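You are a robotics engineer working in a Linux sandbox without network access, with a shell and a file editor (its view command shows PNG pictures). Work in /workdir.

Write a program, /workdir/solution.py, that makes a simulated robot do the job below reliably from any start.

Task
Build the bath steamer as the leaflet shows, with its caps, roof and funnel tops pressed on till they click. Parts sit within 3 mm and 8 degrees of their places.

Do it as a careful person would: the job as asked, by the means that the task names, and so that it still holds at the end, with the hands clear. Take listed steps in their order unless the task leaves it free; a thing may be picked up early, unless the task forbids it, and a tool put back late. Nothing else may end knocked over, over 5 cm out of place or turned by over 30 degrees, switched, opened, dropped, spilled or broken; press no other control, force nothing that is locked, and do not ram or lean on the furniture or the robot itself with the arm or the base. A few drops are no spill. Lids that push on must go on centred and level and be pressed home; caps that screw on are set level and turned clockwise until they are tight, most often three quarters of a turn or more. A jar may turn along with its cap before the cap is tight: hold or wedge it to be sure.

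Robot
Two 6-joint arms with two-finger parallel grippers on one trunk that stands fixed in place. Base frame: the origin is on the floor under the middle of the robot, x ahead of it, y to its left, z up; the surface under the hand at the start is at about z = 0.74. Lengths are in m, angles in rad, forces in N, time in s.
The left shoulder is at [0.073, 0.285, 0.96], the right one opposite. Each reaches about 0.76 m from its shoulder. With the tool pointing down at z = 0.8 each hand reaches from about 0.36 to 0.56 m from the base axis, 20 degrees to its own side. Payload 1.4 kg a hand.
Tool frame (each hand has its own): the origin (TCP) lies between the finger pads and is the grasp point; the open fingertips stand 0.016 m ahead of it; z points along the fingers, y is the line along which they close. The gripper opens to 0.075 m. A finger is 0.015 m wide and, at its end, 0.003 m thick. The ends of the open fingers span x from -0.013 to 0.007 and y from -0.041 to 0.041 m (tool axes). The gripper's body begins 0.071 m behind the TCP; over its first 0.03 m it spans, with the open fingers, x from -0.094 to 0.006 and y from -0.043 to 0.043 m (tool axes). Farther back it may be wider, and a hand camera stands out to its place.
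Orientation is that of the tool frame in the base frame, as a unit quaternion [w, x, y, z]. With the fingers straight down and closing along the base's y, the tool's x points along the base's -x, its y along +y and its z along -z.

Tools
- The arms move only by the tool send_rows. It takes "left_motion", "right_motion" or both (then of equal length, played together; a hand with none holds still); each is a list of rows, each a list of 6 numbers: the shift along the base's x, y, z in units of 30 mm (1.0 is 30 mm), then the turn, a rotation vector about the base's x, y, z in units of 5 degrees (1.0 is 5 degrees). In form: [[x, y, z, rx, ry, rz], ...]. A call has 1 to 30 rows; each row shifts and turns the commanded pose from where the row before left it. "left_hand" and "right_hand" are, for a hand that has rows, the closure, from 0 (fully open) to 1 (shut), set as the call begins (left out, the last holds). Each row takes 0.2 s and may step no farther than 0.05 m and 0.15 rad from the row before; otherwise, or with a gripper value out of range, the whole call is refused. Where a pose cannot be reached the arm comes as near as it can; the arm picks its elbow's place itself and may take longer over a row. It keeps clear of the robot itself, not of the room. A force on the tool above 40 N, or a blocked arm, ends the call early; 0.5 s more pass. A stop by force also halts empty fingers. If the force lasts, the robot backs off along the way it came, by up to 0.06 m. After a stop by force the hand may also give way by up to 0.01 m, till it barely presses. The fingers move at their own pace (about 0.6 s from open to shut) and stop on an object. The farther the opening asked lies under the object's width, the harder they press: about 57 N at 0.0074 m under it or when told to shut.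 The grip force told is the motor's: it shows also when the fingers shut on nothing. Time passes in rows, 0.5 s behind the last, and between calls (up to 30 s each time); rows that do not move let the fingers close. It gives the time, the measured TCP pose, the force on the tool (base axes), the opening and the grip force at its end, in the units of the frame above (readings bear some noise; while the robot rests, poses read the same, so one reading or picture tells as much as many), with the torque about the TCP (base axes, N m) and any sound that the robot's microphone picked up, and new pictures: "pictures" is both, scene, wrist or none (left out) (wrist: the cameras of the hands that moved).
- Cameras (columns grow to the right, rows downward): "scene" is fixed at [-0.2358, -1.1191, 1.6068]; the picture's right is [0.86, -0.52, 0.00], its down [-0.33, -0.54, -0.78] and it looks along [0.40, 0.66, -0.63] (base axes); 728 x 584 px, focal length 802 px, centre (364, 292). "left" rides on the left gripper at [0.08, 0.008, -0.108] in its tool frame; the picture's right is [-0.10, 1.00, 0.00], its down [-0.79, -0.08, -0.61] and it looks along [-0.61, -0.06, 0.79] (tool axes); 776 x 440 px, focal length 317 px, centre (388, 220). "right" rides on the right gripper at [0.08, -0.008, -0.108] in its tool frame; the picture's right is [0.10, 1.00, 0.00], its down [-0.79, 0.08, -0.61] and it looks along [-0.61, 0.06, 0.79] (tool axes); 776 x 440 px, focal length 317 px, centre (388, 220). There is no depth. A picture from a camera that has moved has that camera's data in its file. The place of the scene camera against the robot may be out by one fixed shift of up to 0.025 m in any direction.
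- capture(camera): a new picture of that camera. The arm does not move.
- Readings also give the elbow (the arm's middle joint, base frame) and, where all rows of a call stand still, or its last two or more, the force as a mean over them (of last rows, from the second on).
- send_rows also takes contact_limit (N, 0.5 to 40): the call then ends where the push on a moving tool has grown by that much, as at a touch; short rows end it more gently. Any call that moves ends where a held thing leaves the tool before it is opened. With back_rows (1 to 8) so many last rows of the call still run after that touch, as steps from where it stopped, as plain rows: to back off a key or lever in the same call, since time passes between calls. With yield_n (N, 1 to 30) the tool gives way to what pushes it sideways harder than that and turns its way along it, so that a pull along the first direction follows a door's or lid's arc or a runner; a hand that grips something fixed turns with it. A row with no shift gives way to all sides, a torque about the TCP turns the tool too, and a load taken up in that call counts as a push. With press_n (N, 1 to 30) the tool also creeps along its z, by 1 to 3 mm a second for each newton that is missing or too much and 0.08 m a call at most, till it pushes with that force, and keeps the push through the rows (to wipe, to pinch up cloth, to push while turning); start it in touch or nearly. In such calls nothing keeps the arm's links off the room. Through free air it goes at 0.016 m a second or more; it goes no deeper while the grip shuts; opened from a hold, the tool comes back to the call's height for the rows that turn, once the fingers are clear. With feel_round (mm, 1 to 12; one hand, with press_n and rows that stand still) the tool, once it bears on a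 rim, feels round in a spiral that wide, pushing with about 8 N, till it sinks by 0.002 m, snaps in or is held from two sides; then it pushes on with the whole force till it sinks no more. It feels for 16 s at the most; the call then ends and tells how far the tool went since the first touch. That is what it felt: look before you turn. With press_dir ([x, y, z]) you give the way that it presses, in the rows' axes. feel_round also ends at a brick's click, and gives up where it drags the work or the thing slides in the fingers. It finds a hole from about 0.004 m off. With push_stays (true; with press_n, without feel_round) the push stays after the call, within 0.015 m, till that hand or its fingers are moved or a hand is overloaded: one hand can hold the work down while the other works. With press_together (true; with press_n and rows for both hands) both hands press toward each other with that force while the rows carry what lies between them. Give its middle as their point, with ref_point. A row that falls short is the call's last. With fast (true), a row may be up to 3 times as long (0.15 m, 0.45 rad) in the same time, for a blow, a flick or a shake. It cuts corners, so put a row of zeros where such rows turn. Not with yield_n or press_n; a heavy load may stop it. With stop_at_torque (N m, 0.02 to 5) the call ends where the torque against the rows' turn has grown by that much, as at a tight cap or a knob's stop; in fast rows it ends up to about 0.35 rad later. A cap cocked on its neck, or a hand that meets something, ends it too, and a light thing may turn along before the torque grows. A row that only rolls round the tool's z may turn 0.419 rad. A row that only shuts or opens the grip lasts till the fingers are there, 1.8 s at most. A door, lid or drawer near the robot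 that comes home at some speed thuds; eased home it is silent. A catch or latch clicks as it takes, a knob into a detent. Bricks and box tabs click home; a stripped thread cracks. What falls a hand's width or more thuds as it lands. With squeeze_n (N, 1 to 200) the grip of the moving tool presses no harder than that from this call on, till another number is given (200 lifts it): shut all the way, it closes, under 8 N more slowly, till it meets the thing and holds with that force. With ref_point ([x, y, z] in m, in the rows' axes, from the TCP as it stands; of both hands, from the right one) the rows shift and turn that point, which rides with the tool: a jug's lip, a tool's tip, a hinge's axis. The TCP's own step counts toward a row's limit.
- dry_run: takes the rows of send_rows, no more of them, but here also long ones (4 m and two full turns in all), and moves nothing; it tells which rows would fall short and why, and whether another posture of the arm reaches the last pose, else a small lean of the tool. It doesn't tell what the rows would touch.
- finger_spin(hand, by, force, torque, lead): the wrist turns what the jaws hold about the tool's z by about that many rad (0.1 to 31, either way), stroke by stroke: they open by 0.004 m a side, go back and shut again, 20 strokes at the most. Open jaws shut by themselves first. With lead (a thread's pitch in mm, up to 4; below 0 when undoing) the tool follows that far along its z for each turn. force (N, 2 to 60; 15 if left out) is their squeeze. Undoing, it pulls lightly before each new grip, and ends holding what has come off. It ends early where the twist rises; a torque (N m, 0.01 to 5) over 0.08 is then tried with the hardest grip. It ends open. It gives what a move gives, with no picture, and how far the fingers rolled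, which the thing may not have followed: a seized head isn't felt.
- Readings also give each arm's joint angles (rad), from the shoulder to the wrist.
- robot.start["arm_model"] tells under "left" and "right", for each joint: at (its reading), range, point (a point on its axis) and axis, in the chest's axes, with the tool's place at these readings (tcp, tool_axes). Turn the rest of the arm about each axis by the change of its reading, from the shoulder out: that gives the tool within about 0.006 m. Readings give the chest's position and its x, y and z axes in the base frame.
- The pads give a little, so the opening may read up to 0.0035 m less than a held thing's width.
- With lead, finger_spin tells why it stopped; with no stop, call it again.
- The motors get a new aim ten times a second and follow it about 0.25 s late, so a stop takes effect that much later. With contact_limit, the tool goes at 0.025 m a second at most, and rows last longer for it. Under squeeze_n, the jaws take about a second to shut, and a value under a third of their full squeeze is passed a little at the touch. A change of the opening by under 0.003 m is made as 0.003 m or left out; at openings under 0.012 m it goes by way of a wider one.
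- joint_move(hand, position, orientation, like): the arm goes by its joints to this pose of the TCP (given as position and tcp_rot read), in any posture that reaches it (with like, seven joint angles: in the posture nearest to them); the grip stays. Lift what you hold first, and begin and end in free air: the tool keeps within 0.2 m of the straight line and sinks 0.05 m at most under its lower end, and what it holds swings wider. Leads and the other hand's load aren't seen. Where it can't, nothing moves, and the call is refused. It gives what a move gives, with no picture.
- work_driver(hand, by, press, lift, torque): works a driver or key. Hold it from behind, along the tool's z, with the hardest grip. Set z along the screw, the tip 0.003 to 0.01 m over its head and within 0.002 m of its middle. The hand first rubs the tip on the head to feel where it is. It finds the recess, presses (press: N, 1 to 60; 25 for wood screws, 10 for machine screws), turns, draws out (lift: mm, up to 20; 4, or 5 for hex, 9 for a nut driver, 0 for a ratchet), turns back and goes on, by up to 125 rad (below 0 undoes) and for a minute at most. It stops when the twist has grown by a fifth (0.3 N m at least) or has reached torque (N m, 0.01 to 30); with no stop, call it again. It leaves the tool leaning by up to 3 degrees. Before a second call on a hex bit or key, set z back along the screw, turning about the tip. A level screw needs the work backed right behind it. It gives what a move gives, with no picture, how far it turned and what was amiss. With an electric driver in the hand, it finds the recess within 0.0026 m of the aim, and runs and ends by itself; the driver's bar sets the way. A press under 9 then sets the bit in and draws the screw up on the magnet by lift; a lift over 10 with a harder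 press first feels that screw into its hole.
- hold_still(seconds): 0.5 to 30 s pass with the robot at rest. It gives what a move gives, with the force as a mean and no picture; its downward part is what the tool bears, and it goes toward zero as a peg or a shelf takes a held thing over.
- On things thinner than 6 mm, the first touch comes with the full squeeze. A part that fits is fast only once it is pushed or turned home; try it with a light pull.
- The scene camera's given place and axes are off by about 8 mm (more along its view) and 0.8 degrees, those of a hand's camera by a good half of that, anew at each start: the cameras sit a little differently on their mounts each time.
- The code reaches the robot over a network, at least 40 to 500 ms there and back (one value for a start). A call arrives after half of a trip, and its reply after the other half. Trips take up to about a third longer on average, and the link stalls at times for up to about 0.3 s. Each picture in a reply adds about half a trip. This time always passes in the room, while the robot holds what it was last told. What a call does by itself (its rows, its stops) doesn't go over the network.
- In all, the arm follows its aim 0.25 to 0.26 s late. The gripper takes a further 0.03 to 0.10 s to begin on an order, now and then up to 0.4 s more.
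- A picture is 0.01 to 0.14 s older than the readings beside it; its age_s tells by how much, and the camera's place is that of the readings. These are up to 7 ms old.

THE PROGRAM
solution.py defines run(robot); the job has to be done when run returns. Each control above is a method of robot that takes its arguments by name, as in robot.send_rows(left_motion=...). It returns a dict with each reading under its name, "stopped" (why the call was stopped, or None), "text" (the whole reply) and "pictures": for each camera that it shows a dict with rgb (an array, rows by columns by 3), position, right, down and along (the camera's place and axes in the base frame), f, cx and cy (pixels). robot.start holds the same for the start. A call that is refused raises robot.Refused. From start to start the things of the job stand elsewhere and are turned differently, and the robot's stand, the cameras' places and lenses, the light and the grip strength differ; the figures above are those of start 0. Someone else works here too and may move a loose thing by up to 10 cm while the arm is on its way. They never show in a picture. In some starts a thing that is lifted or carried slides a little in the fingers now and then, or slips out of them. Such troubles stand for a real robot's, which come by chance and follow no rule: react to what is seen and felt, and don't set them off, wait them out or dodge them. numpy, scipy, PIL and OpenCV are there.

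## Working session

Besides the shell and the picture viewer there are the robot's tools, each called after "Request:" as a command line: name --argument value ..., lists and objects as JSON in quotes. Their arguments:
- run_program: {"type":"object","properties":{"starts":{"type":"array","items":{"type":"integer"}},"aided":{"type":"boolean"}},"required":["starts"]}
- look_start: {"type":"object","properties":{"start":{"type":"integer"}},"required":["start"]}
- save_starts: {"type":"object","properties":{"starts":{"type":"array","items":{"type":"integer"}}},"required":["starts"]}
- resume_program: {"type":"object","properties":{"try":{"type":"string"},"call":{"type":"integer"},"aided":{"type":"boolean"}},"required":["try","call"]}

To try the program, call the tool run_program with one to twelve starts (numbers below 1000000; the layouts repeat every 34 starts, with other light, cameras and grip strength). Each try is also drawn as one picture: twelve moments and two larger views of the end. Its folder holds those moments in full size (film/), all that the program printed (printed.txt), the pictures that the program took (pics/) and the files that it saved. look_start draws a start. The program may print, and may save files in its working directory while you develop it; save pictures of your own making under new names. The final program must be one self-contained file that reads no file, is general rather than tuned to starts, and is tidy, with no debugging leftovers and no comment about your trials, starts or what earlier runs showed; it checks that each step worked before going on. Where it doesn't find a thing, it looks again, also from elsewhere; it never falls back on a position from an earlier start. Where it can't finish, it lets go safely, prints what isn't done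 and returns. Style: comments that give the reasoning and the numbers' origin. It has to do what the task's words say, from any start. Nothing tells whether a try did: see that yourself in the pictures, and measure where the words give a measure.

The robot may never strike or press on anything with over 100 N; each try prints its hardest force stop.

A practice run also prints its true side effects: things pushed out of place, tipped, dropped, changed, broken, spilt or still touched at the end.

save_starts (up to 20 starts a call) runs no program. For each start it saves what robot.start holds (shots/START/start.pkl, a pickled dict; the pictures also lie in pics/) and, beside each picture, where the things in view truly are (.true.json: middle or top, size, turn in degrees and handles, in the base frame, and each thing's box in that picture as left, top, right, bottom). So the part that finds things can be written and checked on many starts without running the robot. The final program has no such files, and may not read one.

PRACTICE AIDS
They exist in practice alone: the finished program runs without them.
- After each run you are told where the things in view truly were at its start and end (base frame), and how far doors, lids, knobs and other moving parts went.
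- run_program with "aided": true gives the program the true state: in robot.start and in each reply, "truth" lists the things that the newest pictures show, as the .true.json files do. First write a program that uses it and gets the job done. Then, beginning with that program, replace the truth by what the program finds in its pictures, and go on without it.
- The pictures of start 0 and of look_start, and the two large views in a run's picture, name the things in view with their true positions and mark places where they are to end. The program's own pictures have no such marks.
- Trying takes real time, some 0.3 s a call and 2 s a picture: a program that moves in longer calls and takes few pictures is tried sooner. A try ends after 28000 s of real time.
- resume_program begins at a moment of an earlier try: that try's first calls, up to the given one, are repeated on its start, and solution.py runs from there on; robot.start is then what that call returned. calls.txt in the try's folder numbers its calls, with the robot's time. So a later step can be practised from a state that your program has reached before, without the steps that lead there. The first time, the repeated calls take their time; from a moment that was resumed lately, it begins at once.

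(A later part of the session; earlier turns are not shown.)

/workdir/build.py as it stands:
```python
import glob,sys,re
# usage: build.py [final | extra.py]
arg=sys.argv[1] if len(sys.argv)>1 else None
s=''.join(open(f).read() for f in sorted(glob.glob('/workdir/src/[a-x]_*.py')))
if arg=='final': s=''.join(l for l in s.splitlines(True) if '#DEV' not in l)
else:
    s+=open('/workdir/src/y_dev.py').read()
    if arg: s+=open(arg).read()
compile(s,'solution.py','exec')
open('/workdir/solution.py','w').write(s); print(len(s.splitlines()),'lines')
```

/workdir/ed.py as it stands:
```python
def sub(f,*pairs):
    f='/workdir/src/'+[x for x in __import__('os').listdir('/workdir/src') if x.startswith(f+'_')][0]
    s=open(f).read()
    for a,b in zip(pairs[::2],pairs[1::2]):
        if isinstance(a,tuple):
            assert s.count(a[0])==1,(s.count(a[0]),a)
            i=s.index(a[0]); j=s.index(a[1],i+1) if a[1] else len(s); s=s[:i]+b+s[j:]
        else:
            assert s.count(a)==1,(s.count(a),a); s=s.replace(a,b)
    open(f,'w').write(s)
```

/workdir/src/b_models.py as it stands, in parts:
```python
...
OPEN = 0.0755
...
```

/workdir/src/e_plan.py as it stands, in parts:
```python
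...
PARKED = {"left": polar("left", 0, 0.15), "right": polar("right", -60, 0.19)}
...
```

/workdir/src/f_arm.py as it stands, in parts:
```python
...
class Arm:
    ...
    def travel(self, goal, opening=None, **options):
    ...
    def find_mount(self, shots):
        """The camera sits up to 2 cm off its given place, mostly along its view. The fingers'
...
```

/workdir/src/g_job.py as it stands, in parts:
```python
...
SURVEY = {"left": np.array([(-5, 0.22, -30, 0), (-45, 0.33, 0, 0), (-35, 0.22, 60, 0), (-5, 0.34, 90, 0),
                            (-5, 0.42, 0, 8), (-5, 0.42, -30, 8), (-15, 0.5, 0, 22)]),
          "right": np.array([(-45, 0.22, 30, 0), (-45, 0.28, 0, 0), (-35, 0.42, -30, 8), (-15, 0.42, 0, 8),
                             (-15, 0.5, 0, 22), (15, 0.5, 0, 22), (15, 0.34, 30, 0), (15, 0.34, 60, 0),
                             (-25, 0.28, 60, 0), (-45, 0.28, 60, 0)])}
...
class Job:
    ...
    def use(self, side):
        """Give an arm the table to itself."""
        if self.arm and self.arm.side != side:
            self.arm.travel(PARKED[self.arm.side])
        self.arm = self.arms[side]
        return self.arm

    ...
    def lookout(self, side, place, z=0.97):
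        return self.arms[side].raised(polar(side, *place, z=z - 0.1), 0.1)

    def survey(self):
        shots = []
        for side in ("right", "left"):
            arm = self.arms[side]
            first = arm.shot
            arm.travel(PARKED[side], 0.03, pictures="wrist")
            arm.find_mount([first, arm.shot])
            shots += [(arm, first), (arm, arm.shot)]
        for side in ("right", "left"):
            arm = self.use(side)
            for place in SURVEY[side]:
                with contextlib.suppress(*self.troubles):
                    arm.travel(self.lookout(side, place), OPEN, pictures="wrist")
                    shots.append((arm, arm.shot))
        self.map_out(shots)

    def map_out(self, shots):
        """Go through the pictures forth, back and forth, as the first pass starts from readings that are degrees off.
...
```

```bash
cd /workdir && cat src/a_geom.py && cat src/d_world.py
```

```text
"""Builds the bath steamer in the order of its leaflet.

The arms' readings are off by millimetres and degrees, while the parts fit to
about a millimetre. So all is measured with the hand cameras: shapes of the
parts are laid on the edges in each picture, and one filter learns from that
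both where the things are and how each arm errs. Every part is looked at just
before it is gripped, in the fingers, and over its seat. It counts as fitted
once it has sunk to its depth or, if it is a push fit, has clicked. After any
setback the hand backs off, looks again and plans anew.
"""
import collections
import contextlib
import functools
import itertools

import cv2
import numpy as np
from scipy.spatial import ConvexHull
from scipy.spatial.transform import Rotation

MM = 1e-3
DEG = np.pi / 180
TABLE_Z = 0.74         # from the robot's description; what it is off by goes into the arms' errors
UP = np.array([0.0, 0.0, 1.0])
inv = np.linalg.inv
norm = np.linalg.norm


# ---------------------------------------------------------------- poses (4 x 4)

def pose(position=(0, 0, 0), rotation=None):
    out = np.eye(4)
    out[:3, 3] = position
    if rotation is not None:
        out[:3, :3] = rotation
    return out


def rot(vector):
    return cv2.Rodrigues(np.array(vector, float))[0]


def rotvec(rotation):
    return Rotation.from_matrix(rotation[:3, :3]).as_rotvec()


def upright(x, y, yaw=0.0, z=TABLE_Z):
    return pose((x, y, z), rot(UP * yaw))


def yaw_of(frame):
    return np.arctan2(frame[1, 0], frame[0, 0])


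def apply(frame, points):
    return np.asarray(points) @ frame[:3, :3].T + frame[:3, 3]


def nudged(frame, step):
    """The frame shifted by step[:3] and turned about its own origin by step[3:]."""
    return pose(frame[:3, 3] + step[:3], rot(step[3:]) @ frame[:3, :3])


def gap(frame, origin):
    """The step that nudges origin onto frame."""
    return np.r_[frame[:3, 3] - origin[:3, 3], rotvec(frame[:3, :3] @ origin[:3, :3].T)]


def shifted(frame, vector):
    return pose(frame[:3, 3] + vector, frame[:3, :3])


# ---------------------------------------------------------------- shapes

TABLE, RED, BLUE, YELLOW, GREEN, WHITE, BLACK, ORANGE, TAN, GREY = range(10)


class Solid:
    """A convex piece of one colour, from its corners in mm. A thin 'hollow'
    solid stands for the dark mouth of a hole; a 'vague' one hides what lies
    behind it but is too rough a likeness to measure by."""

    def __init__(self, corners, colour, hollow=False, vague=False):
        self.corners = np.asarray(corners, float) * MM
        self.colour, self.hollow, self.vague = colour, hollow, vague
        hull = ConvexHull(self.corners)
        faces = hull.equations
        self.planes = faces[np.unique(faces.round(4), axis=0, return_index=True)[1]]
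        edges = [(*np.delete(hull.simplices[i], k), i, j)
                 for i, near in enumerate(hull.neighbors) for k, j in enumerate(near)
                 if j > i and faces[i, :3] @ faces[j, :3] < 0.99999]
        # Edges are cut into short pieces, so that those outside a picture can be left out.
        pieces = [(ends, faces[[i, j]]) for a, b, i, j in edges for ends in itertools.pairwise(
            np.linspace(*self.corners[[a, b]], 2 + int(norm(self.corners[a] - self.corners[b]) / (12 * MM))))]
        self.edges, self.sides = map(np.array, zip(*pieces))
        self.sharp = (self.sides[:, 0, :3] * self.sides[:, 1, :3]).sum(1) < np.cos(60 * DEG)
        self.centre = (self.corners.min(0) + self.corners.max(0)) / 2
        self.radius = norm(self.corners - self.centre, axis=1).max()


def lathe(profile, x=0.0, y=0.0, sides=28):
    """Corners of an upright round body from its (radius, height) profile."""
    turn = np.arange(sides) * 2 * np.pi / sides
    grow = 1 + (np.pi / sides) ** 2 / 3      # gives the polygon the circle's mean radius
    return np.array([(x + grow * r * np.cos(a), y + grow * r * np.sin(a), z)
                     for r, z in profile for a in turn])


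def box(xs, ys, zs):
    return np.array(list(itertools.product(xs, ys, zs)), float)


def rounded(corners, radius):
    """Corners of a body grown by a radius, which rounds its edges."""
    ball = box(*[(-1, 0, 1)] * 3)
    ball = ball[ball.any(1)]
    ball *= 1.03 * radius / norm(ball, axis=1)[:, None]
    return (np.asarray(corners, float)[:, None] + ball).reshape(-1, 3)


def cast(bodies, eye, rays):
    """First hit of each ray on (solids, pose) bodies: depth in ray lengths,
    running number of the solid (-1 for none), its colour and its normal."""
    depth = np.full(len(rays), np.inf)
    which = np.full(len(rays), -1)
    colour = np.full(len(rays), TABLE)
    normal = np.tile(UP, (len(rays), 1))
    lengths = (rays ** 2).sum(1)
    number = itertools.count()
    for solids, frame in bodies:
        start, ways = apply(inv(frame), eye), rays @ frame[:3, :3]
        for solid, index in zip(solids, number):
            to_centre = solid.centre - start
            near = np.flatnonzero(to_centre @ to_centre - (ways @ to_centre) ** 2 / lengths
                                  < solid.radius ** 2)
            if not len(near):
                continue
            slope = ways[near] @ solid.planes[:, :3].T + 1e-12
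            reach = -(solid.planes[:, :3] @ start + solid.planes[:, 3]) / slope
            entry = np.where(slope < 0, reach, -np.inf)
            first = entry.max(1)
            hit = (first < np.where(slope > 0, reach, np.inf).min(1)) & (0 < first) & (first < depth[near])
            near = near[hit]
            depth[near], which[near], colour[near] = first[hit], index, solid.colour
            normal[near] = 0 if solid.hollow else solid.planes[entry[hit].argmax(1), :3] @ frame[:3, :3].T
    return depth, which, colour, normal


# ---------------------------------------------------------------- where things are

KIT = ("hull", "deck", "saloon", "wheel", "roof", "wheelhouse", "mast", "sailor", "captain", "lifebuoy",
       *2 * ("red ring", "blue ring", "white ring", "funnel top", "cap"))
SLABS = ("hull", "deck", "saloon")
FOUND, ABSENT = 0.5, 0.3       # share of its outline that a picture shows of a thing that is there, or isn't


def lever(arm):
    """Turns a rigid body's step at one point into its step at that point plus arm."""
    out = np.eye(6)
    out[:3, 3:] = np.cross(np.eye(3), arm).T
    return out


class Thing:
    def __init__(self, kind, slot):
        self.kind, self.solids, self.slot = kind, SHAPES[kind], slot
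        self.frame = None      # None while it is not found or is in a hand
        self.seat = None       # its step in the leaflet, once it is on the steamer
        self.berth = None      # and then its pose in the hull's frame
        self.last = None       # where it was when it went missing
        self.doubts = 0        # pictures in a row that should have shown it and didn't
        self.glimpses = 0      # pictures that showed it since, but too poorly to go by
        self.searches = 0      # made for it in vain
        self.askew = False     # whether it may lean on something
        self.votes = 0.0       # for its lying this way round

    def __repr__(self):
        return self.kind


class World:
    """A Kalman filter over the poses of all things and the errors of both arms.

    An arm's readings are off by degrees, but repeatably so. Its 24 numbers are
    offsets of its joints, of its base and of its tool, which leave about 0.5 mm
    and 0.2 degrees unexplained, and that rest, which fades as the arm moves on.
    """
    ARM_SPREAD = np.r_[np.array([1.2, 1.2, 1.2, 2.0, 2.0, 3.0]) * DEG,
                       [8 * MM] * 3, [0.8 * DEG] * 3, [2.5 * MM] * 3, [0.3 * DEG] * 3,
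                       [0.7 * MM] * 3, [0.2 * DEG] * 3]
    PIVOT = (0.27, 0.0, 0.0)       # from the shoulder to where the readings err least

    def __init__(self):
        self.slots = {"left": slice(0, 24), "right": slice(24, 48)}
        self.errors = {side: np.zeros(24) for side in SIDES}
        self.looked = {side: np.eye(4) for side in SIDES}
        self.tables = {side: [] for side in SIDES}
        self.things = [Thing(kind, slice(48 + 6 * i, 54 + 6 * i)) for i, kind in enumerate(KIT)]
        self.hull = self.things[0]
        self.failed = []       # (side, tool pose) of tries that went wrong
        self.start_over()

    def start_over(self):
        """Keep the estimates but forget how sure they were."""
        self.spread = np.diag(np.r_[self.ARM_SPREAD, self.ARM_SPREAD, np.zeros(6 * len(KIT))] ** 2)
        self.bare = np.zeros(len(CELLS))      # for each cell, the votes for its being table less those against
        for thing in self.known():
            self.put(thing, thing.frame)

    def known(self, but=None):
        return [thing for thing in self.things if thing.frame is not None and thing is not but]

    def bodies(self, but=None):
        return [(thing.solids, thing.frame) for thing in self.known(but)]

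    def steamer(self):
        return [thing for thing in self.known() if thing.seat or thing is self.hull]

    def tabletop(self, clouds=()):
        """The cells where bare table was seen or these points lie, and gaps of up to 12 cm between them."""
        table = cv2.morphologyEx(np.uint8(self.bare.reshape(GRID) > 0), cv2.MORPH_OPEN, np.ones((3, 3)))
        for points in clouds:
            table[cell_of(points)] = 1
        return cv2.morphologyEx(table, cv2.MORPH_CLOSE, np.ones((13, 13)))

    def offsets(self, side):
        """An arm's errors as joint angles, a pose before the arm and a pose behind it."""
        joints, base, own, rest = self.errors[side].reshape(4, 6)
        pivot = pose(shoulder(side) + self.PIVOT)
        return joints, nudged(pivot, base) @ inv(pivot), nudged(pose(), own + rest)

    def tool(self, side, read):
        """The true pose of a tool that reads so, and its slopes by the arm's errors."""
        joints, before, behind = self.offsets(side)
        tool, places, axes = chain(side, joints_for(side, read) + joints)
        own = np.kron(np.eye(2), tool[:3, :3])
        return before @ tool @ behind, np.c_[np.c_[np.cross(axes, tool[:3, 3] - places), axes].T,
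                                             lever(tool[:3, 3] - shoulder(side) - self.PIVOT), own, own]

    def joints(self, side, tools):
        """What the joints read when the tool truly has these poses."""
        joints, before, behind = self.offsets(side)
        return joints_for(side, inv(before) @ tools @ inv(behind)) - joints

    def leeway(self, side, tools):
        """How far, in rad, the tightest joint is from the end of its range, as read or in truth."""
        joints = np.array([self.joints(side, tools), joints_for(side, tools)])
        return np.minimum(joints - LOWEST, HIGHEST - joints).min((0, -1))

    def reading(self, side, tool):
        return chain(side, self.joints(side, tool))[0]

    def put(self, thing, frame):
        """Set a thing's pose anew, or with None take it off the map. The hull takes its parts along."""
        thing.frame, thing.doubts, thing.votes = frame, 0, 0.0
        self.spread[thing.slot] = self.spread[:, thing.slot] = 0
        if frame is not None and thing.seat:
            follows = lever(frame[:3, 3] - self.hull.frame[:3, 3])
            self.spread[thing.slot] = follows @ self.spread[self.hull.slot]
            self.spread[:, thing.slot] = self.spread[:, self.hull.slot] @ follows.T
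        if frame is not None:
            self.spread[thing.slot, thing.slot] += inv(freedom(thing))
        for part in self.things:
            if part.seat and thing is self.hull:
                self.put(part, None if frame is None else frame @ part.berth)

    def lose(self, thing):
        log("lost", thing)  #DEV
        thing.last = thing.frame
        self.put(thing, None)

    def loosen(self, things, prior):
        """Allow that these things have moved as one body."""
        ways = np.zeros((len(self.spread), 6))
        for thing in things:
            ways[thing.slot] = lever(thing.frame[:3, 3] - things[0].frame[:3, 3])
        self.spread += ways @ inv(prior) @ ways.T

    def arrive(self, side, read):
        step = gap(read, self.looked[side])
        kept = 0.97 * np.exp(-norm(step[:3]) / 0.15 - norm(step[3:]) / 0.5)
        rest = slice(self.slots[side].stop - 6, self.slots[side].stop)
        self.looked[side] = read
        self.errors[side][-6:] *= kept
        self.spread[rest] *= kept
        self.spread[:, rest] *= kept
        self.distrust(side, np.sqrt(1 - kept ** 2))

    def distrust(self, side, times):
        rest = slice(self.slots[side].stop - 6, self.slots[side].stop)
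        self.spread[rest, rest] += np.diag((times * self.ARM_SPREAD[-6:]) ** 2)

    def update(self, slopes, info, pull):
        """Take in a measurement of slopes @ state, given in information form."""
        shared = self.spread @ slopes.T
        # No fit is truer than the shapes are, about 0.15 mm.
        gain = shared @ inv(np.eye(6) + info @ (slopes @ shared + inv(belief(0.15, 0.1))))
        step = gain @ pull
        self.spread -= gain @ info @ shared.T
        self.spread = (self.spread + self.spread.T) / 2
        for side in SIDES:
            self.errors[side] += step[self.slots[side]]
        for thing in self.known():
            thing.frame = nudged(thing.frame, step[thing.slot])


def rests(kind):
    """The poses in which a part can lie on the table, its upright one first."""
    over, aside, along = rot((np.pi, 0, 0)), rot((np.pi / 2, 0, 0)), rot((0, np.pi / 2, 0))
    falls = {**dict.fromkeys(("deck", "hull", "wheel"), ()), "saloon": (aside,),
             **dict.fromkeys(("roof", "cap", "wheelhouse"), (over, along)),
             "funnel top": (over, along, rot((0, 81 * DEG, 0))),       # its lip props it up by 9 degrees
             "mast": [along @ rot(UP * roll * DEG) for roll in (-100, -60, -20, 20, 60, 100)]}.get(kind, (along,))
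    corners = np.concatenate([solid.corners for solid in SHAPES[kind] if not solid.hollow])
    return [pose((0, 0, -(corners @ turn[2]).min()), turn) for turn in (np.eye(3), *falls)]


def freedom(thing):
    """What is known of a thing just from its being in its seat or on the table.
    The wheel and a lying mast also roll, and the mast may rest on its tip or not."""
    axle = thing.frame[:3, 1 if thing.kind == "wheel" else 2]
    rolls = thing.kind in ("wheel", "mast") and abs(axle[2]) < 0.5
    rocks = 10 if rolls and thing.kind == "mast" else 1
    axes = np.c_[np.cross(axle, UP), axle, UP] if rolls else np.eye(3)
    if thing.seat:
        return belief(0.6, (0.3, 8 if rolls else 0.3, 1 if thing.kind in ("wheel", *SLABS) else 5), axes)
    if thing.askew:
        return belief((30, 30, 6), 15)
    return belief((30, 30, 0.3 * rocks ** 0.5), (0.3 * rocks, 8 if rolls else 0.3, 15), axes)


class Look:
    """One picture from a hand, and what it tells about the world."""

    def __init__(self, world, side, shot, mount):
        self.world, self.side, self.mount = world, side, mount
        picture, self.read, self.opening = shot
        world.arrive(side, self.read)
        self.view = View(picture, world.tool(side, self.read)[0] @ mount, world.tables[side])
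        self.load, self.shares, self.seen = [], {}, set()
        self.aim()
        self.vote_on_table()
        self.view.tabletop = world.tabletop()

    def aim(self):
        self.tool, self.slopes = self.world.tool(self.side, self.read)
        self.view.frame = self.tool @ self.mount

    def vote_on_table(self):
        """Floor, walls and leaflet are pale. Where their red is burnt out, they turn as green as the table."""
        view = self.view
        pixels, burnt = view.project(CELLS), view.rgb[..., 0] > 245
        shown = np.flatnonzero(view.shows(pixels) & (norm(view.local(CELLS), axis=1) < 0.75))
        pale = np.maximum(view.colours[..., WHITE] + view.colours[..., TAN], burnt) * self.unexplained()
        for odds, vote in ((view.colours[..., TABLE] * ~burnt, 1), (pale, -0.5)):
            odds = cv2.erode(cv2.blur(odds, (3, 3)), np.ones((3, 3)))
            self.world.bare[shown] += vote * (odds[tuple(pixels[shown, ::-1].round().astype(int).T)] > 0.7)

    def others(self, thing=None):
        return (gripper_bodies(self.side, self.opening, self.tool) + self.world.bodies(thing) + [(SHELF, np.eye(4))]
                + [(solids, self.tool @ place) for solids, place in self.load])

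    def exposed(self, thing):
        """How much of a thing's outline (0 to 1) nothing should hide."""
        body = [(thing.solids, thing.frame)]
        corners = apply(thing.frame, np.concatenate([solid.corners for solid in thing.solids]))
        within = self.view.shows(self.view.project(corners), 4).mean()
        if not within or norm(self.view.local(thing.frame[:3, 3])) > 0.6:
            return 0.0
        alone, among = (self.view.outline(body, others, 5.0) for others in ([], self.others(thing)))
        return within * len(among[0]) / max(len(alone[0]), 8)

    def relation(self, thing):
        """Slopes of a thing's pose against the camera by the filter's state."""
        slopes = np.zeros((6, len(self.world.spread)))
        slopes[:, thing.slot] = np.eye(6)
        slopes[:, self.world.slots[self.side]] = -lever(thing.frame[:3, 3] - self.tool[:3, 3]) @ self.slopes
        return slopes

    def match(self, thing, span=0, reaches=(5, 3, 2), again=True):
        """Fit a thing near where it is believed to be; gives the fit and its pull."""
        slopes = self.relation(thing)
        prior = inv(slopes @ self.world.spread @ slopes.T + inv(belief((3, 3, 0.3), (0.3, 0.3, 3))))
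        fit = self.view.fit([(thing.solids, np.eye(4))], thing.frame, self.others(thing), prior, span, reaches)
        # The pole fits however the mast is turned, so its pennant is looked for all round.
        turn = (again and thing.kind == "mast" and fit.share > ABSENT
                and self.view.pennant(fit.frame, self.others(thing)))
        if turn:
            log("TURNED", turn / DEG)  #DEV
            thing.frame = thing.frame @ upright(0, 0, turn + yaw_of(inv(thing.frame) @ fit.frame), 0)
            self.world.loosen([thing], belief(0.01, (0.01, 0.01, 10), thing.frame[:3, :3]))
            return self.match(thing, span, reaches, False)
        return fit, (fit.info + prior) @ gap(fit.frame, thing.frame)

    def accept(self, thing, fit, pull):
        slopes = self.relation(thing)
        step = gap(fit.frame, thing.frame)
        spread = slopes @ self.world.spread @ slopes.T + inv(belief(0.4, (0.5, 0.5, 30)))
        as_known, if_moved = (pull @ inv(fit.info + inv(spread + more)) @ pull
                              for more in (0, inv(belief((9, 9, 0.1), 0.1))))
        if if_moved - as_known > 16:
            # Four spreads off: the thing has been shifted, or the arm errs more than usual here.
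            self.world.loosen(self.world.steamer() if thing is self.world.hull else [thing], 10 * freedom(thing))
            self.world.distrust(self.side, norm(step[:3]) / (2 * MM))
            log("shifted", thing, step * K6)  #DEV
        self.world.update(slopes, fit.info, pull)
        self.seen.add(thing)
        thing.doubts = 0
        self.aim()

    def tell_ends(self, deck, frame):
        """Only holes and studs tell the deck's ends apart, so every picture gets a vote."""
        turn = upright(2 * deck.solids[0].centre[0], 0, np.pi, 0)
        others = self.others(deck) + [(deck.solids[:1], frame)]
        deck.votes += np.subtract(*(self.view.support([(deck.solids[1:], f)], others) for f in (frame, frame @ turn)))
        log("deck votes", deck.votes)  #DEV
        if deck.votes < 0:
            deck.frame, deck.votes = deck.frame @ turn, -deck.votes

    def follow(self):
        """Measure every known thing that is in view."""
        for thing in self.world.known():
            exposed = self.exposed(thing)
            if exposed < (0.08 if thing.kind in SLABS else 0.4):
                continue
            fit, pull = self.match(thing)
            if fit.share < 0.7:
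                fit, pull = max((fit, pull), self.match(thing, 24, (8, 5, 3, 2), False), key=lambda m: m[0].share)
            note(self, thing, fit, exposed)  #DEV
            self.shares[thing] = fit.share
            if fit.share > FOUND:
                self.accept(thing, fit, pull)
                if thing.kind == "deck" and not thing.seat:
                    self.tell_ends(thing, fit.frame)
            elif (fit.share < ABSENT and fit.support < 0 and norm(self.view.local(thing.frame[:3, 3])) < 0.42
                  and exposed > (0.2 if thing is self.world.hull else 0.65)):
                thing.doubts += 1

    def best_share(self, things):
        """How well the best seen of these things was found; 1 if none of them could be in view."""
        return max((self.shares[thing] for thing in things if thing in self.shares), default=1)

    def unexplained(self, floors=()):
        """The pixels that show no known solid, other than these."""
        mask = np.ones(self.view.size[::-1], np.uint8)
        shapes = [(solid, apply(frame, solid.corners)) for solids, frame in self.others() for solid in solids]
        for solid, corners in sorted(shapes, key=lambda shape: shape[1][:, 2].max()):
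            if self.view.local(corners)[:, 2].min() > 5 * MM:
                outline = cv2.convexHull(self.view.project(corners).round().astype(np.int32))
                cv2.fillConvexPoly(mask, outline, int(solid in floors))
        return cv2.erode(mask, np.ones((5, 5)))

    def patches(self, colours, free):
        """Convex outlines of the patches that these colours make. White bands cut the lifebuoy's orange in four."""
        mask = np.uint8(self.view.colours[..., colours].sum(2) > 0.5) * free
        for operation, size in ((cv2.MORPH_OPEN, 3), (cv2.MORPH_CLOSE, 15 if ORANGE in colours else 5)):
            mask = cv2.morphologyEx(mask, operation, np.ones((size, size)))
        contours = cv2.findContours(mask, cv2.RETR_LIST, cv2.CHAIN_APPROX_SIMPLE)[0]
        return [cv2.convexHull(contour).astype(np.float32) for contour in contours]

    def floor_under(self, pixel, height):
        """The level on which something lies that is seen at this pixel, that high over its foot."""
        eye, ray = self.view.frame[:3, 3] - UP * height, self.view.rays(pixel)
        depth, _, _, normal = cast([(t.solids[:1], t.frame) for t in self.world.known() if t.kind in SLABS], eye, ray)
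        return eye[2] + depth[0] * ray[0, 2] if depth[0] < np.inf and normal[0, 2] > 0.9 else TABLE_Z

    def guesses(self, kind, colours, free, fallen):
        """Poses in which a part would make one of the patches of these colours, best first."""
        view, found = self.view, []
        corners = np.concatenate([solid.corners for solid in SHAPES[kind] if solid.colour in colours])
        middle = (corners.min(0) + corners.max(0)) / 2
        for patch in self.patches(colours, free):
            area, centre = moments(patch)
            local = view.local(view.ground(centre, TABLE_Z + 0.015)[0])
            width = np.sqrt(area) * local[2] / view.f
            if area < 60 or norm(local) > 0.55 or not 0.1 < width / np.ptp(corners, axis=0).max() < 1.6:
                continue
            for number, rest in enumerate(rests(kind)[:None if fallen else 1]):
                tries, height = [], apply(rest, middle)[2]
                floor = self.floor_under(centre, height) if fallen else TABLE_Z
                for yaw in np.arange(0, 1 if kind in ROUND and abs(rest[2, 2]) > 0.9 else 360, 10) * DEG:
                    frame = upright(*view.ground(centre, floor + height)[0, :2], yaw, floor) @ rest
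                    for _ in range(3):
                        shape = cv2.convexHull(view.project(apply(frame, corners)).astype(np.float32))
                        own, own_centre = moments(shape)
                        frame = shifted(frame, np.subtract(*view.ground([centre, own_centre], floor + height)))
                    both = cv2.intersectConvexConvex(patch, shape)[0]
                    tries.append((both / (area + own - both), frame))
                found += [(*t, number) for t in peaks(tries)[:4]]
        return sorted(found, key=lambda t: -t[0])[:8]

    def overlays(self, thing, free, tabletop):
        """Poses, near its last one if it has any, in which a long thing seen from above covers most of its
        colour and least of the table's. This also finds one that is half hidden or runs into the leaflet."""
        near, reach, lies = (self.tool, 0.3, 1) if thing.last is None else (thing.last, 0.12, None)
        solids = [solid for solid in thing.solids if solid.colour == thing.solids[0].colour]
        low, high = np.percentile(np.concatenate([solid.corners for solid in solids]), (0, 100), 0)
        cell = (high - low).max() / 60
        steps = np.arange(-reach - 40 * cell, reach + 40 * cell, cell)
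        found = []
        for number, rest in enumerate(rests(thing.kind)[:lies]):
            level = TABLE_Z + apply(rest, solids[0].centre)[2]
            spots = box(*(near[i, 3] + steps for i in (0, 1)), [level]).reshape(len(steps), -1, 3)
            own, table = (cv2.remap(self.view.colours[..., colour] * free, self.view.project(spots).astype(np.float32),
                                    None, cv2.INTER_LINEAR) for colour in (solids[0].colour, TABLE))
            tries, allowed = [], tabletop[cell_of(spots)].T
            for yaw in np.arange(0, 360, 5) * DEG:
                frame = upright(0, 0, yaw) @ rest
                frame[:2, 3] -= apply(frame, (low + high) / 2)[:2]
                plan = np.zeros((81, 81), np.float32)
                for solid in solids:
                    corners = apply(frame, solid.corners)[:, 1::-1] / cell + 40
                    cv2.fillConvexPoly(plan, cv2.convexHull(corners.round().astype(np.int32)), 1)
                rim = cv2.dilate(plan, np.ones((9, 9))) - plan
                right, bare, spilt, clear = (cv2.filter2D(colour, -1, part, borderType=cv2.BORDER_CONSTANT) / plan.sum()
                                             for part in (plan, rim) for colour in (own, table))
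                good, bad = right * (1 + clear), bare + spilt
                at = np.unravel_index((good * allowed - bad).argmax(), own.shape)
                tries.append((good[at] / (good[at] + bad[at] + 0.15), shifted(frame, spots[at] * (1, 1, 0))))
            found += [(*t, number) for t in peaks(tries)[:2]]
        return found

    def discover(self, wanted, astray, least):
        """Look for missing things in whatever the known ones don't explain. One that has gone
        astray may also have fallen over, and only a near and open view can tell how it lies."""
        world, self.view.tabletop = self.world, np.ones(GRID)
        for thing in wanted:
            dropped = astray and thing.last is not None and thing.kind not in SLABS      # perhaps onto a slab
            colours = [solid.colour for solid in thing.solids]
            floors = [SHAPES[kind][0] for kind in SLABS if dropped and SHAPES[kind][0].colour != colours[0]]
            free = self.unexplained(floors)
            table = world.tabletop([apply(frame, cloud(other.kind)) for other, frame in (
                (thing, thing.last), (world.hull, world.hull.frame)) if frame is not None])
            tries, guesses = [], self.guesses(thing.kind, colours[:1], free, astray)
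            if thing.kind in ("sailor", "captain"):       # from above, the hat hides most of the coat
                guesses += self.guesses(thing.kind, colours, free, False)
            if thing.kind in (*SLABS, "mast") and least < 0.6:      # slow, so not on the first, strict pass
                guesses += self.overlays(thing, free, table)
            for overlap, frame, rest in guesses:
                if astray and table[cell_of(apply(frame, cloud(thing.kind)))].mean() < 0.5:
                    continue
                world.put(thing, frame)
                fit, pull = self.match(thing, 0, (10, 6, 3, 2))
                if fit.share * overlap ** 0.5 > least:       # an upright part is likelier than a fallen one
                    tries.append((fit.support * fit.share * overlap * (0.8 if rest else 1), thing.frame, fit, pull))
                note(self, thing, fit, -overlap)  #DEV
                world.put(thing, None)
            if not tries:
                continue
            _, frame, fit, pull = max(tries, key=lambda t: t[0])
            world.put(thing, frame)
            if astray and thing.glimpses < 3 and (norm(self.view.local(frame[:3, 3])) > 0.37
                                                  or self.exposed(thing) < (0.5 if thing is world.hull else 0.85)):
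                world.put(thing, None)
                thing.last, thing.glimpses = fit.frame, thing.glimpses + 1
                log("glimpse", thing, fit.share, frame[:3, 3] * 1e3, frame[2, 2])  #DEV
            else:
                thing.last, thing.glimpses = None, 0
                log("found", thing, fit.share, frame[:3, 3] * 1e3, frame[2, 2])  #DEV
                self.accept(thing, fit, pull)


def peaks(tries):
    """Of (overlap, pose) pairs round a full turn, those that overlap well and better than their neighbours."""
    beside = [max(tries[i - 1][0], tries[(i + 1) % len(tries)][0]) for i in range(len(tries))]
    return sorted((t for t, other in zip(tries, beside) if t[0] >= max(other, 0.55)), key=lambda t: -t[0])


def moments(polygon):
    """Area and centre of a polygon."""
    m = cv2.moments(polygon)
    return m["m00"], np.array([m["m10"], m["m01"]]) / (m["m00"] + 1e-9)
```

```bash
cd /workdir && cat > /tmp/e2.py <<'E'
from ed import sub
sub('g', ('''        shots = []
        for side in ("right", "left"):
            arm = self.arms[side]''','''        self.map_out(shots)'''),'''        """Find how each camera sits from its fingers, open and half shut, and then photograph the whole table."""
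        shots = []
        for side in ("right", "left"):
            arm = self.arms[side]
            own = [arm.shot]
            with contextlib.suppress(*self.troubles):
                arm.travel(PARKED[side], 0.03, pictures="wrist")
                own.append(arm.shot)
            arm.find_mount(own)
            shots += [(arm, shot) for shot in own]
        for side in ("right", "left"):
            for place in SURVEY[side]:
                with contextlib.suppress(*self.troubles):
                    self.use(side).travel(self.lookout(side, place), OPEN, pictures="wrist")
                    shots.append((self.arm, self.arm.shot))
''')
E
PYTHONPATH=/workdir python3 /tmp/e2.py && cat resume.py && python3 resume.py runs/034_start203/c0146.pkl && sed -n 140,150p runs/034_start203/calls.txt | cut -c1-200; cat lq.sh
```

```text
import sys,zlib,base64,os,pickle,numpy as np
os.system('python3 /workdir/build.py '+' '.join(sys.argv[2:]))
s=open('/workdir/solution.py').read()
open('/workdir/solution.py','w').write(s.replace('RESUME=None','RESUME=%r'%base64.b64encode(zlib.compress(open(sys.argv[1],'rb').read()))))
2183 lines
140 541.5 s send_rows
141 544.9 s send_rows
142 549.6 s send_rows
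143 555.0 s send_rows
144 558.8 s send_rows
145 563.4 s send_rows
146 567.0 s send_rows
147 572.6 s send_rows
148 578.9 s send_rows
149 585.7 s send_rows
150 592.1 s send_rows
for d in "$@"; do echo "== $d"; sed -n '/^missing/,$p' $d/log.txt | grep -E "^(missing \[.+\]|TROUBLE|found|lost|CLEAR|FETCH|TOW|poor|  JAM|  ! )|None inf" | grep -v snap | sed 's/  */ /g' | cut -c1-110 | head -${N:-14}; done
```

Request:
resume_program --try "034_start203" --call 146

```text
start 203: the program ran to its end; ended at 1127 s after 319 calls; force stops 0; side effects: ut boat bearing1 on the floor; picture: runs/035_start203/film.png
truly, at the start (base frame, m): steamer hull middle [0.553, -0.208, 0.806], turned -90.0 degrees; paddle wheel middle [0.504, 0.05, 0.766], turned 172.0 degrees; saloon middle [0.623, 0.293, 0.755], turned -132.0 degrees; upper deck middle [0.397, 0.001, 0.753], turned 77.0 degrees; wheelhouse middle [0.375, -0.428, 0.757], turned -15.0 degrees; lifebuoy middle [0.5, -0.429, 0.745], turned 2.0 degrees; red funnel ring middle [0.415, -0.153, 0.748], turned -38.0 degrees; blue funnel ring middle [0.463, -0.575, 0.748], turned -22.0 degrees; white funnel ring middle [0.705, -0.353, 0.748], turned -107.0 degrees; white funnel ring middle [0.377, -0.306, 0.748], turned -110.0 degrees; blue funnel ring middle [0.452, -0.355, 0.748], turned -6.0 degrees; red funnel ring middle [0.56, -0.428, 0.748], turned 23.0 degrees; toy captain middle [0.44, -0.228, 0.763], turned -153.0 degrees; toy sailor middle [0.473, -0.18, 0.763], turned -13.0 degrees; mast middle [0.585, -0.497, 0.788], turned -20.0 degrees; bearing cap middle [0.666, -0.058, 0.746], turned 51.0 degrees
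truly, at the end (base frame, m): steamer hull middle [0.546, -0.244, 0.806], turned -88.0 degrees; paddle wheel middle [0.542, -0.093, 0.78], turned 92.0 degrees; saloon middle [0.623, 0.293, 0.755], turned -132.0 degrees; upper deck middle [0.397, 0.001, 0.753], turned 77.0 degrees; wheelhouse middle [0.375, -0.428, 0.757], turned -15.0 degrees; lifebuoy middle [0.5, -0.429, 0.745], turned 2.0 degrees; red funnel ring middle [0.415, -0.153, 0.748], turned -38.0 degrees; blue funnel ring middle [0.463, -0.575, 0.748], turned -22.0 degrees; white funnel ring middle [0.705, -0.353, 0.748], turned -107.0 degrees; white funnel ring middle [0.377, -0.306, 0.748], turned -110.0 degrees; blue funnel ring middle [0.452, -0.355, 0.748], turned -6.0 degrees; red funnel ring middle [0.56, -0.428, 0.748], turned 23.0 degrees; toy captain middle [0.44, -0.228, 0.763], turned -153.0 degrees; toy sailor middle [0.473, -0.18, 0.763], turned -13.0 degrees; mast middle [0.585, -0.497, 0.788], turned -20.0 degrees; bearing cap middle [0.694, -0.063, 0.746], turned 34.0 degrees
Not done: cap, cap, saloon, deck, red ring, blue ring, white ring, white ring, blue ring, red ring, funnel top, funnel top, wheelhouse, roof, mast, lifebuoy, sailor, captain
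```

```bash
cd /workdir && cat runs/035_start203/printed.txt | sort | uniq -c; head -70 runs/035_start203/log.txt | cut -c1-150
```

```text
      1 Not done: cap, cap, saloon, deck, red ring, blue ring, white ring, white ring, blue ring, red ring, funnel top, funnel top, wheelhouse, roof, mast, lifebuoy, sailor, captain
deck votes 865.48
deck votes 870.73
deck votes 909.14
deck votes 942.52
deck votes 945.65
deck votes 971.52
deck votes 990.53
deck votes 1012.24
cap None inf False call 165 
CLEAR None inf
FETCH cap 6.30
  at [-0.7  0.1 -0.9 -0.3  0.5  0. ] [ 2.5  1.3 -0.1]
  press [ 1.2 -0.3 -1.2  0.2 -0.2  0. ] [-4.  -1.9  1. ]
  press [ 2.8  1.2 -1.8  0.2 -0.4  0. ] [-5.6 -2.   1.8]
  press [ 2.8  1.5 -2.1  0.6 -0.7 -0.2] [-5.1 -2.7  2.2]
  press [ 3.9  0.9 -2.8  0.7 -1.3 -0.3] [-1.4 -0.9  1.9]
  press [ 3.2  2.4 -2.9  0.8 -1.1 -0.3] [2.4 1.3 2.1]
  press [ 3.3  1.1 -2.9  0.7 -1.  -0.2] [4.3 2.2 3.2]
  press [ 2.4  1.3 -3.8  0.4 -0.6 -0.3] [1.1 0.8 4.6]
  press [ 2.   1.4 -4.2  0.3 -0.4 -0.1] [-1.9 -0.2  4.5]
  press [ 3.7  0.7 -4.8  0.6 -0.9 -0.1] [-3.4 -1.5  4.7]
  slid [ 3.8 -1.  -3.8 -0.1 -1.1 -0.1] [4.4 2.1 4. ]
  slid [ -0.9  -4.7 -13.1  -1.    0.8   0. ] [7.  1.9 0.4]
cap None inf False call 183 
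CLEAR None inf
FETCH cap 6.12
  resettle [-1.1 -0.3 -1.8] [ 3.7  3.2 -1.1]
  at [-0.2 -0.8 -0.1 -0.   0.6 -0.3] [-4.9 -3.1  1.1]
  press [ 1.5 -0.6 -1.4  0.1 -0.   0. ] [-4.6 -2.3  1.2]
  press [ 2.2  0.4 -2.8  0.2 -0.4 -0. ] [1.4 1.  1.2]
  press [ 1.8  2.3 -3.8  0.5 -0.8 -0.1] [-2.8 -1.2  2.2]
  press [ 1.5  1.5 -4.2  0.4 -0.5 -0.1] [0.1 1.1 2.3]
  press [ 2.5  1.5 -4.4  0.3 -0.6 -0.1] [-4.6 -2.7  1.8]
  press [ 4.4  2.1 -4.5  0.8 -1.5 -0.2] [3.3 2.2 3.9]
  press [ 3.7  1.2 -5.1  0.6 -1.2 -0.1] [3.1 2.4 4. ]
  press [ 2.8  0.9 -5.7  0.6 -0.8 -0.1] [-0.6  0.   4.8]
  press [ 2.6  1.3 -6.1  0.5 -0.7 -0.1] [-3.6 -1.9  4.9]
  slid [ 3.  -1.3 -5.4  0.2 -0.8 -0.3] [4.4 0.3 4.1]
  slid [ -2.6  -3.5 -15.2  -1.2   1.1  -0.4] [-1.7 -0.2  2.3]
cap None inf False call 205 
CLEAR None inf
FETCH cap 5.90
  resettle [ 0.2  0.7 -1.5] [3.4 2.5 0.4]
  at [-0.6 -1.3 -0.1 -0.1  0.5 -0.4] [-1.4  0.5  2.5]
  press [ 1.   0.6 -1.   0.  -0.2  0.1] [2.9 1.9 0.4]
  press [ 2.3  1.6 -2.3  0.1 -0.6  0. ] [3.7 0.8 2. ]
  press [ 3.2  1.6 -2.8  0.8 -1.2 -0.1] [-3.9 -1.6  1.3]
  press [ 2.1  1.3 -3.3  0.5 -0.6 -0.1] [-4.4 -2.8  2. ]
  press [ 2.7  1.7 -3.5  0.6 -0.9 -0.1] [3.9 1.5 3. ]
  press [ 2.5  2.1 -3.8  0.3 -0.6 -0.2] [2.3 1.1 3.7]
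  press [ 3.3  1.1 -4.6  0.5 -0.6 -0.2] [-4.1 -0.9  4. ]
  press [ 3.9  1.  -4.7  0.8 -1.2 -0.2] [2.3 0.8 6.2]
  press [ 2.8  0.7 -5.1  0.6 -0.7 -0.2] [-3.4 -1.3  4.9]
  slid [ 2.8 -1.7 -4.7  0.3 -1.  -0.6] [4.8 1.3 4.8]
  slid [ -2.5  -5.  -14.   -0.8   0.6  -0.7] [5.1 1.3 1.1]
cap None inf False call 227 
CLEAR None inf
FETCH cap 6.30
  at [ 0.6 -0.4  0.8  0.1  0.1 -0.3] [-5.5 -1.9  1.4]
  press [-0.3  0.  -2.5  0.1 -0.2 -0.2] [-4.8 -2.   0.6]
  press [ 0.1  0.7 -3.8  0.1 -0.2 -0.2] [-3.5 -2.3  2. ]
  press [ 1.5  1.1 -4.2  0.2 -0.4 -0. ] [-3.5 -2.   2.2]
  press [ 2.7  1.8 -4.8  0.4 -0.7  0. ] [-4.5 -2.2  2.1]
  press [ 3.5  1.2 -5.1  0.6 -0.8 -0.1] [-5.2 -2.5  2.8]
  press [ 3.7  1.5 -4.9  0.9 -1.3 -0.3] [4.1 2.  2.4]
  press [ 2.6  1.6 -5.7  0.6 -0.7 -0.2] [-3.7 -2.2  3.1]
  press [ 2.5  1.3 -6.   0.6 -0.5 -0.3] [-2.7 -1.5  3.9]
  press [ 3.   1.6 -6.7  0.7 -1.  -0.1] [1.8 0.  4.8]
  slid [ 3.9 -1.2 -6.5  0.3 -1.2 -0. ] [2.3 0.6 3.9]
  slid [ -1.1  -3.5 -15.4  -0.9   1.    0.1] [5.  2.5 1.7]
```

```bash
cd /workdir && ls runs/035_start203/l*.jpg | head -20; grep -n "^FETCH\|^cap\|TROUBLE" runs/035_start203/log.txt | head -50 | cut -c1-100 | paste - - ; cat src/b_models.py
```

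```text
runs/035_start203/l0148.jpg
runs/035_start203/l0149.jpg
runs/035_start203/l0150.jpg
runs/035_start203/l0151.jpg
runs/035_start203/l0152.jpg
runs/035_start203/l0153.jpg
runs/035_start203/l0154.jpg
runs/035_start203/l0156.jpg
runs/035_start203/l0157.jpg
runs/035_start203/l0158.jpg
runs/035_start203/l0159.jpg
runs/035_start203/l0160.jpg
runs/035_start203/l0161.jpg
runs/035_start203/l0162.jpg
runs/035_start203/l0163.jpg
runs/035_start203/l0164.jpg
runs/035_start203/l0165.jpg
runs/035_start203/l0166.jpg
runs/035_start203/l0167.jpg
runs/035_start203/l0183.jpg
9:cap None inf False call 165 	11:FETCH cap 6.30
24:cap None inf False call 183 	26:FETCH cap 6.12
40:cap None inf False call 205 	42:FETCH cap 5.90
56:cap None inf False call 227 	58:FETCH cap 6.30
71:cap None inf False call 245 	73:FETCH cap 5.83
87:cap None inf False call 267 	89:FETCH cap 5.82
103:cap None inf False call 289 	105:FETCH cap 6.20
118:cap None inf False call 307 	120:FETCH cap 6.22
133:cap None inf False call 325 	135:FETCH cap 6.23
148:cap None inf False call 343 	150:FETCH cap 6.24
164:cap None inf False call 365 	166:FETCH cap 6.03
179:cap None inf False call 383 	181:FETCH cap 6.32
194:cap None inf False call 401 	196:FETCH cap 6.07
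210:cap None inf False call 423 	212:FETCH cap 6.51
224:cap None inf False call 440 	226:FETCH cap 6.77


# ---------------------------------------------------------------- the kit
# All sizes are in mm and were measured by fitting these shapes to close-up
# pictures. A part's origin is the middle of its foot (the wheel's, of its axle;
# the deck's, between its holes), and x points to the bow.

MAIN_DECK = 36.0
PINS, PIN_TOP = (-53.1, -3.1), 132.8                    # aft, fore
POST_X, POST_Y, POST_TOP = -151.2, 38.0, 52.9
SOCKETS, SOCKET_TOP = ((133.3, 0.0), (92.1, 23.0), (92.1, -23.0)), 45.1    # bow, port, starboard
AFT_STUD, FORE_STUD = (-63.1, 6.1, 26.9), (67.0, 7.9, 19.5)               # x, radius, top


def mouth(radius, z, colour, x=0.0, y=0.0):
    return Solid(lathe([(radius, z - 0.1), (radius, z + 0.1)], x, y), colour, hollow=True)


def hull_shape():
    side = np.array([(-116.9, 48.6), (77.2, 48.6), (111.8, 41.7), (141.3, 26.0), (162.8, 5.4)])
    plan = np.r_[side, side * (1, -1)]
    solids = [Solid(rounded([(x, y, z) for x, y in plan for z in (32.0, MAIN_DECK - 1.2)], 1.2), TAN),
              Solid([(x, y, 30.8) for x, y in plan] + [(0.93 * x - 4, 0.85 * y, 0) for x, y in plan],
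                    BLUE, vague=True)]
    for s in (-1, 1):
        solids.append(Solid(rounded(box((-161.8, -115.1), (s * 28.4, s * 47.7), (20.2, 28.3)), 2), BLUE))
        for k in (-1, 1):      # the two prongs of a post, with a slot of 7 mm between
            solids.append(Solid([(POST_X + k * r * np.cos(a), s * POST_Y + r * np.sin(a), z)
                                 for r, z in ((7.9, 30.3), (7.9, POST_TOP - 1), (6.9, POST_TOP))
                                 for a in np.linspace(-1, 1, 11) * np.arccos(3.5 / r)], BLUE))
    for x in PINS:
        solids.append(Solid(lathe([(3.9, MAIN_DECK), (3.9, PIN_TOP - 2), (2.4, PIN_TOP)], x), WHITE))
    for x, y in SOCKETS:
        solids += [Solid(lathe([(13.7, MAIN_DECK), (13.7, SOCKET_TOP)], x, y), TAN),
                   mouth(10.6, SOCKET_TOP, TAN, x, y)]
    return solids


def wheel_shape():
    solids = [Solid(box((3, 27.5), (-20, 20), (-1, 1)) @ rot((0, (k + 0.5) * np.pi / 4, 0)), RED)
              for k in range(8)]
    for radius, start, end, colour in ((18.9, 20, 22.1, RED), (4.3, 22.1, 28.9, YELLOW), (2.8, 28.9, 44.8, YELLOW)):
        solids += [Solid(lathe([(radius, s * start), (radius, s * end)])[:, [0, 2, 1]], colour) for s in (-1, 1)]
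    return solids


def slab_shape(ends, half_width, height, hole, colour, studs=()):
    return ([Solid(box(ends, (-half_width, half_width), (0, height)), colour)]
            + [mouth(hole, z, colour, x) for x in (-25, 25) for z in (0, height)]
            + [Solid(lathe([(r, height), (r, top - 1.5), (r - 1.5, top)], x), colour) for x, r, top in studs])


def ring_shape(colour):
    return [Solid(lathe([(12.3, 0), (12.3, 15.3), (11.8, 15.8)]), colour),
            mouth(4.9, 15.8, colour), mouth(4.9, 0, colour)]


def figure_shape(coat, hat):
    head = [(8.4 * np.cos(a), 35.5 + 8.4 * np.sin(a)) for a in np.linspace(-1, 0.7, 6)]
    return [Solid(lathe([(8.7, 0), (9.7, 1), (9.7, 23.4), (6.4, 29.8)]), coat), Solid(lathe(head), TAN),
            Solid(lathe([(7.4, 40.2), (9.4, 44.4), (9.4, 45.4), (5.6, 46.4)]), hat)]


SHAPES = {
    "hull": hull_shape(),
    "deck": slab_shape((-82.9, 89.9), 28.9, 8.6, 4.6, GREEN, (AFT_STUD, FORE_STUD)),
    "saloon": slab_shape((-80, 80), 26, 29.4, 4.4, WHITE),
    "wheel": wheel_shape(),
    "roof": [Solid(lathe([(20.9, 0), (20.9, 8.8), (12.5, 12.4), (3.1, 14)]), RED), mouth(14.5, 0, RED)],
    "wheelhouse": [Solid(lathe([(18, 0), (18, 27.7)]), YELLOW),
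                   Solid(lathe([(13.9, 27.7), (13.9, 32.8), (12.4, 34.3)]), YELLOW), mouth(8.7, 0, YELLOW)],
    "mast": [Solid(lathe([(8.8, 0), (9.8, 1), (9.8, 24.1), (3.2, 29.5)]), WHITE),
             Solid(lathe([(3.2, 29.5), (3.2, 94.8), (1.7, 96.3)]), WHITE),
             Solid([(x, y, z) for x, z in ((-3.2, 73.3), (-3.2, 92.9), (-32.6, 83.1)) for y in (-0.5, 0.5)], RED)],
    "sailor": figure_shape(GREEN, YELLOW),
    "captain": figure_shape(BLACK, WHITE),
    "lifebuoy": [Solid(lathe([(11 + 4.7 * np.cos(a), 4.8 + 4.8 * np.sin(a))
                              for a in np.linspace(-1.57, 1.57, 7)]), ORANGE)],
    "red ring": ring_shape(RED),
    "blue ring": ring_shape(BLUE),
    "white ring": ring_shape(WHITE),
    "funnel top": [Solid(lathe([(12.3, 0), (12.3, 13.2)]), BLACK), Solid(lathe([(14.4, 13.2), (14.4, 15.8)]), BLACK)],
    "cap": [Solid(lathe([(11.3, 0), (11.3, 9.6), (9.4, 11.5)]), YELLOW), mouth(8.5, 0, YELLOW)],
}
ROUND = set(SHAPES) - {"hull", "deck", "saloon", "wheel", "mast"}


# ---------------------------------------------------------------- the robot

SIDES = {"left": 1, "right": -1}
OPEN = 0.0755
# The hand cameras on their mounts as the robot's description gives them.
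MOUNTS = {side: pose((0.0798, s * 0.0078, -0.1077), Rotation.from_matrix(
    [[-s * 0.0972, -0.7871, -0.6091], [0.9953, -s * 0.077, -s * 0.0594], [0, -0.612, 0.7909]]).as_matrix())
    for side, s in SIDES.items()}
# The fingers as their own camera sees them: (tool x, outward from the pad, tool z).
KNUCKLE = [(8, 0.3, -14), (-23.7, 0.3, -4.7), (6.2, 7.1, -12.6), (-27, 5, -14)]
TIP = KNUCKLE + [(4.8, 0, 15.6), (-6.2, 0, 15.5), (5.6, 2.5, 15.2), (-7, 1.6, 15), (5, 0, 11), (5, 3, 11)]
ROOTS = {1: KNUCKLE + [(12, 2.5, -70), (-70.9, 3.6, -56.9), (-61, 18, -66), (6.9, 22, -50.4), (2.8, 25.6, -67.4)],
         -1: KNUCKLE + [(12, 1.7, -66), (-70.9, 3.6, -56.9), (-61, 18, -66), (5.4, 25.2, -61.6), (7, 23.7, -54.6)]}
SLIDES = {1: box((-20, 15), (-42, 24), (-90, -66)), -1: box((-40, 10), (0, 22), (-90, -68.5))}
FINGERS = {(side, s * k): [Solid(np.array(corners) * (1, s * k, 1), GREY, vague=vague) for corners, vague in (
    (TIP, False), (ROOTS[k], False), (SLIDES[k], True), (box((-96, -50), (2, 20), (-76, -64)), True))]
    for side, s in SIDES.items() for k in (1, -1)}
PALM = [Solid(box((-94, 6), (-45, 45), (-104, -72)), GREY, vague=True)]
# Wrist, camera and its stalk, from scene pictures. The camera itself sees none of them.
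WRISTS = {side: [Solid(corners, GREY, vague=True) for corners in (
    lathe([(31, -104), (31, -215)], -44, sides=12), apply(mount, box((-14, 14), (-14, 14), (-24, 0)) * MM) / MM,
    box((-20, 80), (-12, 12), (-132, -114)))] for side, mount in MOUNTS.items()}
# The shelf that carries the arms, from hand pictures. It can hide the table's near edge.
SHELF = [Solid(box((-100, 178), (-410, 410), (815, 856)), GREY, vague=True)]

# Links and joint ranges of robot.start["arm_model"]. The elbow is straight at 0.24 rad
# and is kept away from that, where the arm loses a direction and friction reads as
# a great force. The wrist is kept 0.1 rad from its stop, as its true angle is only estimated.
UPPER_ARM, FOREARM, WRIST_LINK, TOOL_LINK = 0.264, (-0.06, 0.0, 0.245), 0.074, (0.044, 0.0, 0.1663)
LOWEST = np.array([-2.58, -1.536, 0.5, -1.47, 0.035, -2.059])
HIGHEST = np.array([3.02, 2.059, 3.054, 1.47, 3.107, 2.059])


def gripper_bodies(side, opening, tool=np.eye(4)):
    return [(FINGERS[side, k], tool @ pose((0, k * opening / 2, 0))) for k in (1, -1)] + [(PALM, tool)]


def hand_bodies(side, opening, tool):
    return gripper_bodies(side, opening, tool) + [(WRISTS[side], tool)]


def shoulder(side):
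    return np.array([0.06, 0.3 * SIDES[side], 0.96])


def chain(side, joints):
    """The tool's pose, and the place and axis of each joint."""
    s = -SIDES[side]
    links = (shoulder(side), (0.02, 0, 0), (0, 0, UPPER_ARM), FOREARM, (0, 0, WRIST_LINK), (0, 0, 0))
    axes = np.array([(0, 0, s), (0, 1, 0), (0, 1, 0), (0, 1, 0), (s, 0, 0), (0, 0, s)], float)
    frame, places = np.eye(4), np.zeros((6, 3))
    for i, angle in enumerate(joints - (0, 0, 0, 0, np.pi / 2, 0)):
        frame = frame @ pose(links[i], rot(axes[i] * angle))
        places[i], axes[i] = frame[:3, 3], frame[:3, :3] @ axes[i]
    return frame @ pose(TOOL_LINK), places, axes


def joints_for(side, tools):
    """Joint angles for one tool pose or many. Beyond reach the elbow comes out
    straight, which is outside its allowed range."""
    s = -SIDES[side]
    x, y, z = np.moveaxis(tools[..., :3, 3] - tools[..., :3, :3] @ TOOL_LINK - shoulder(side), -1, 0)
    swing = np.arctan2(y, x)
    cos, sin = np.cos(swing)[..., None], np.sin(swing)[..., None]
    ahead = cos * tools[..., 0, :3] + sin * tools[..., 1, :3]
    aside = cos * tools[..., 1, :3] - sin * tools[..., 0, :3]
    pitch = np.arctan2(ahead[..., 2], tools[..., 2, 2]) % (2 * np.pi)
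    out, up = np.hypot(x, y) - 0.02 - WRIST_LINK * np.sin(pitch), z - WRIST_LINK * np.cos(pitch)
    fore = norm(FOREARM)
    bend = np.arccos(np.clip((out ** 2 + up ** 2 - UPPER_ARM ** 2 - fore ** 2) / (2 * UPPER_ARM * fore), -1, 1))
    lean = np.arctan2(out, up) - np.arctan2(fore * np.sin(bend), UPPER_ARM + fore * np.cos(bend))
    elbow = bend - np.arctan2(FOREARM[0], FOREARM[2])
    return np.stack([s * swing, lean, elbow, pitch - lean - elbow, np.arccos(np.clip(s * aside[..., 2], -1, 1)),
                     s * np.arctan2(aside[..., 0], aside[..., 1])], -1)


def hand_pose(position, heading, tilt):
    """Fingers down, closing level, and then tilted forward toward the heading."""
    return pose(position, rot(UP * heading) @ rot((0, np.pi - tilt, 0)))
```

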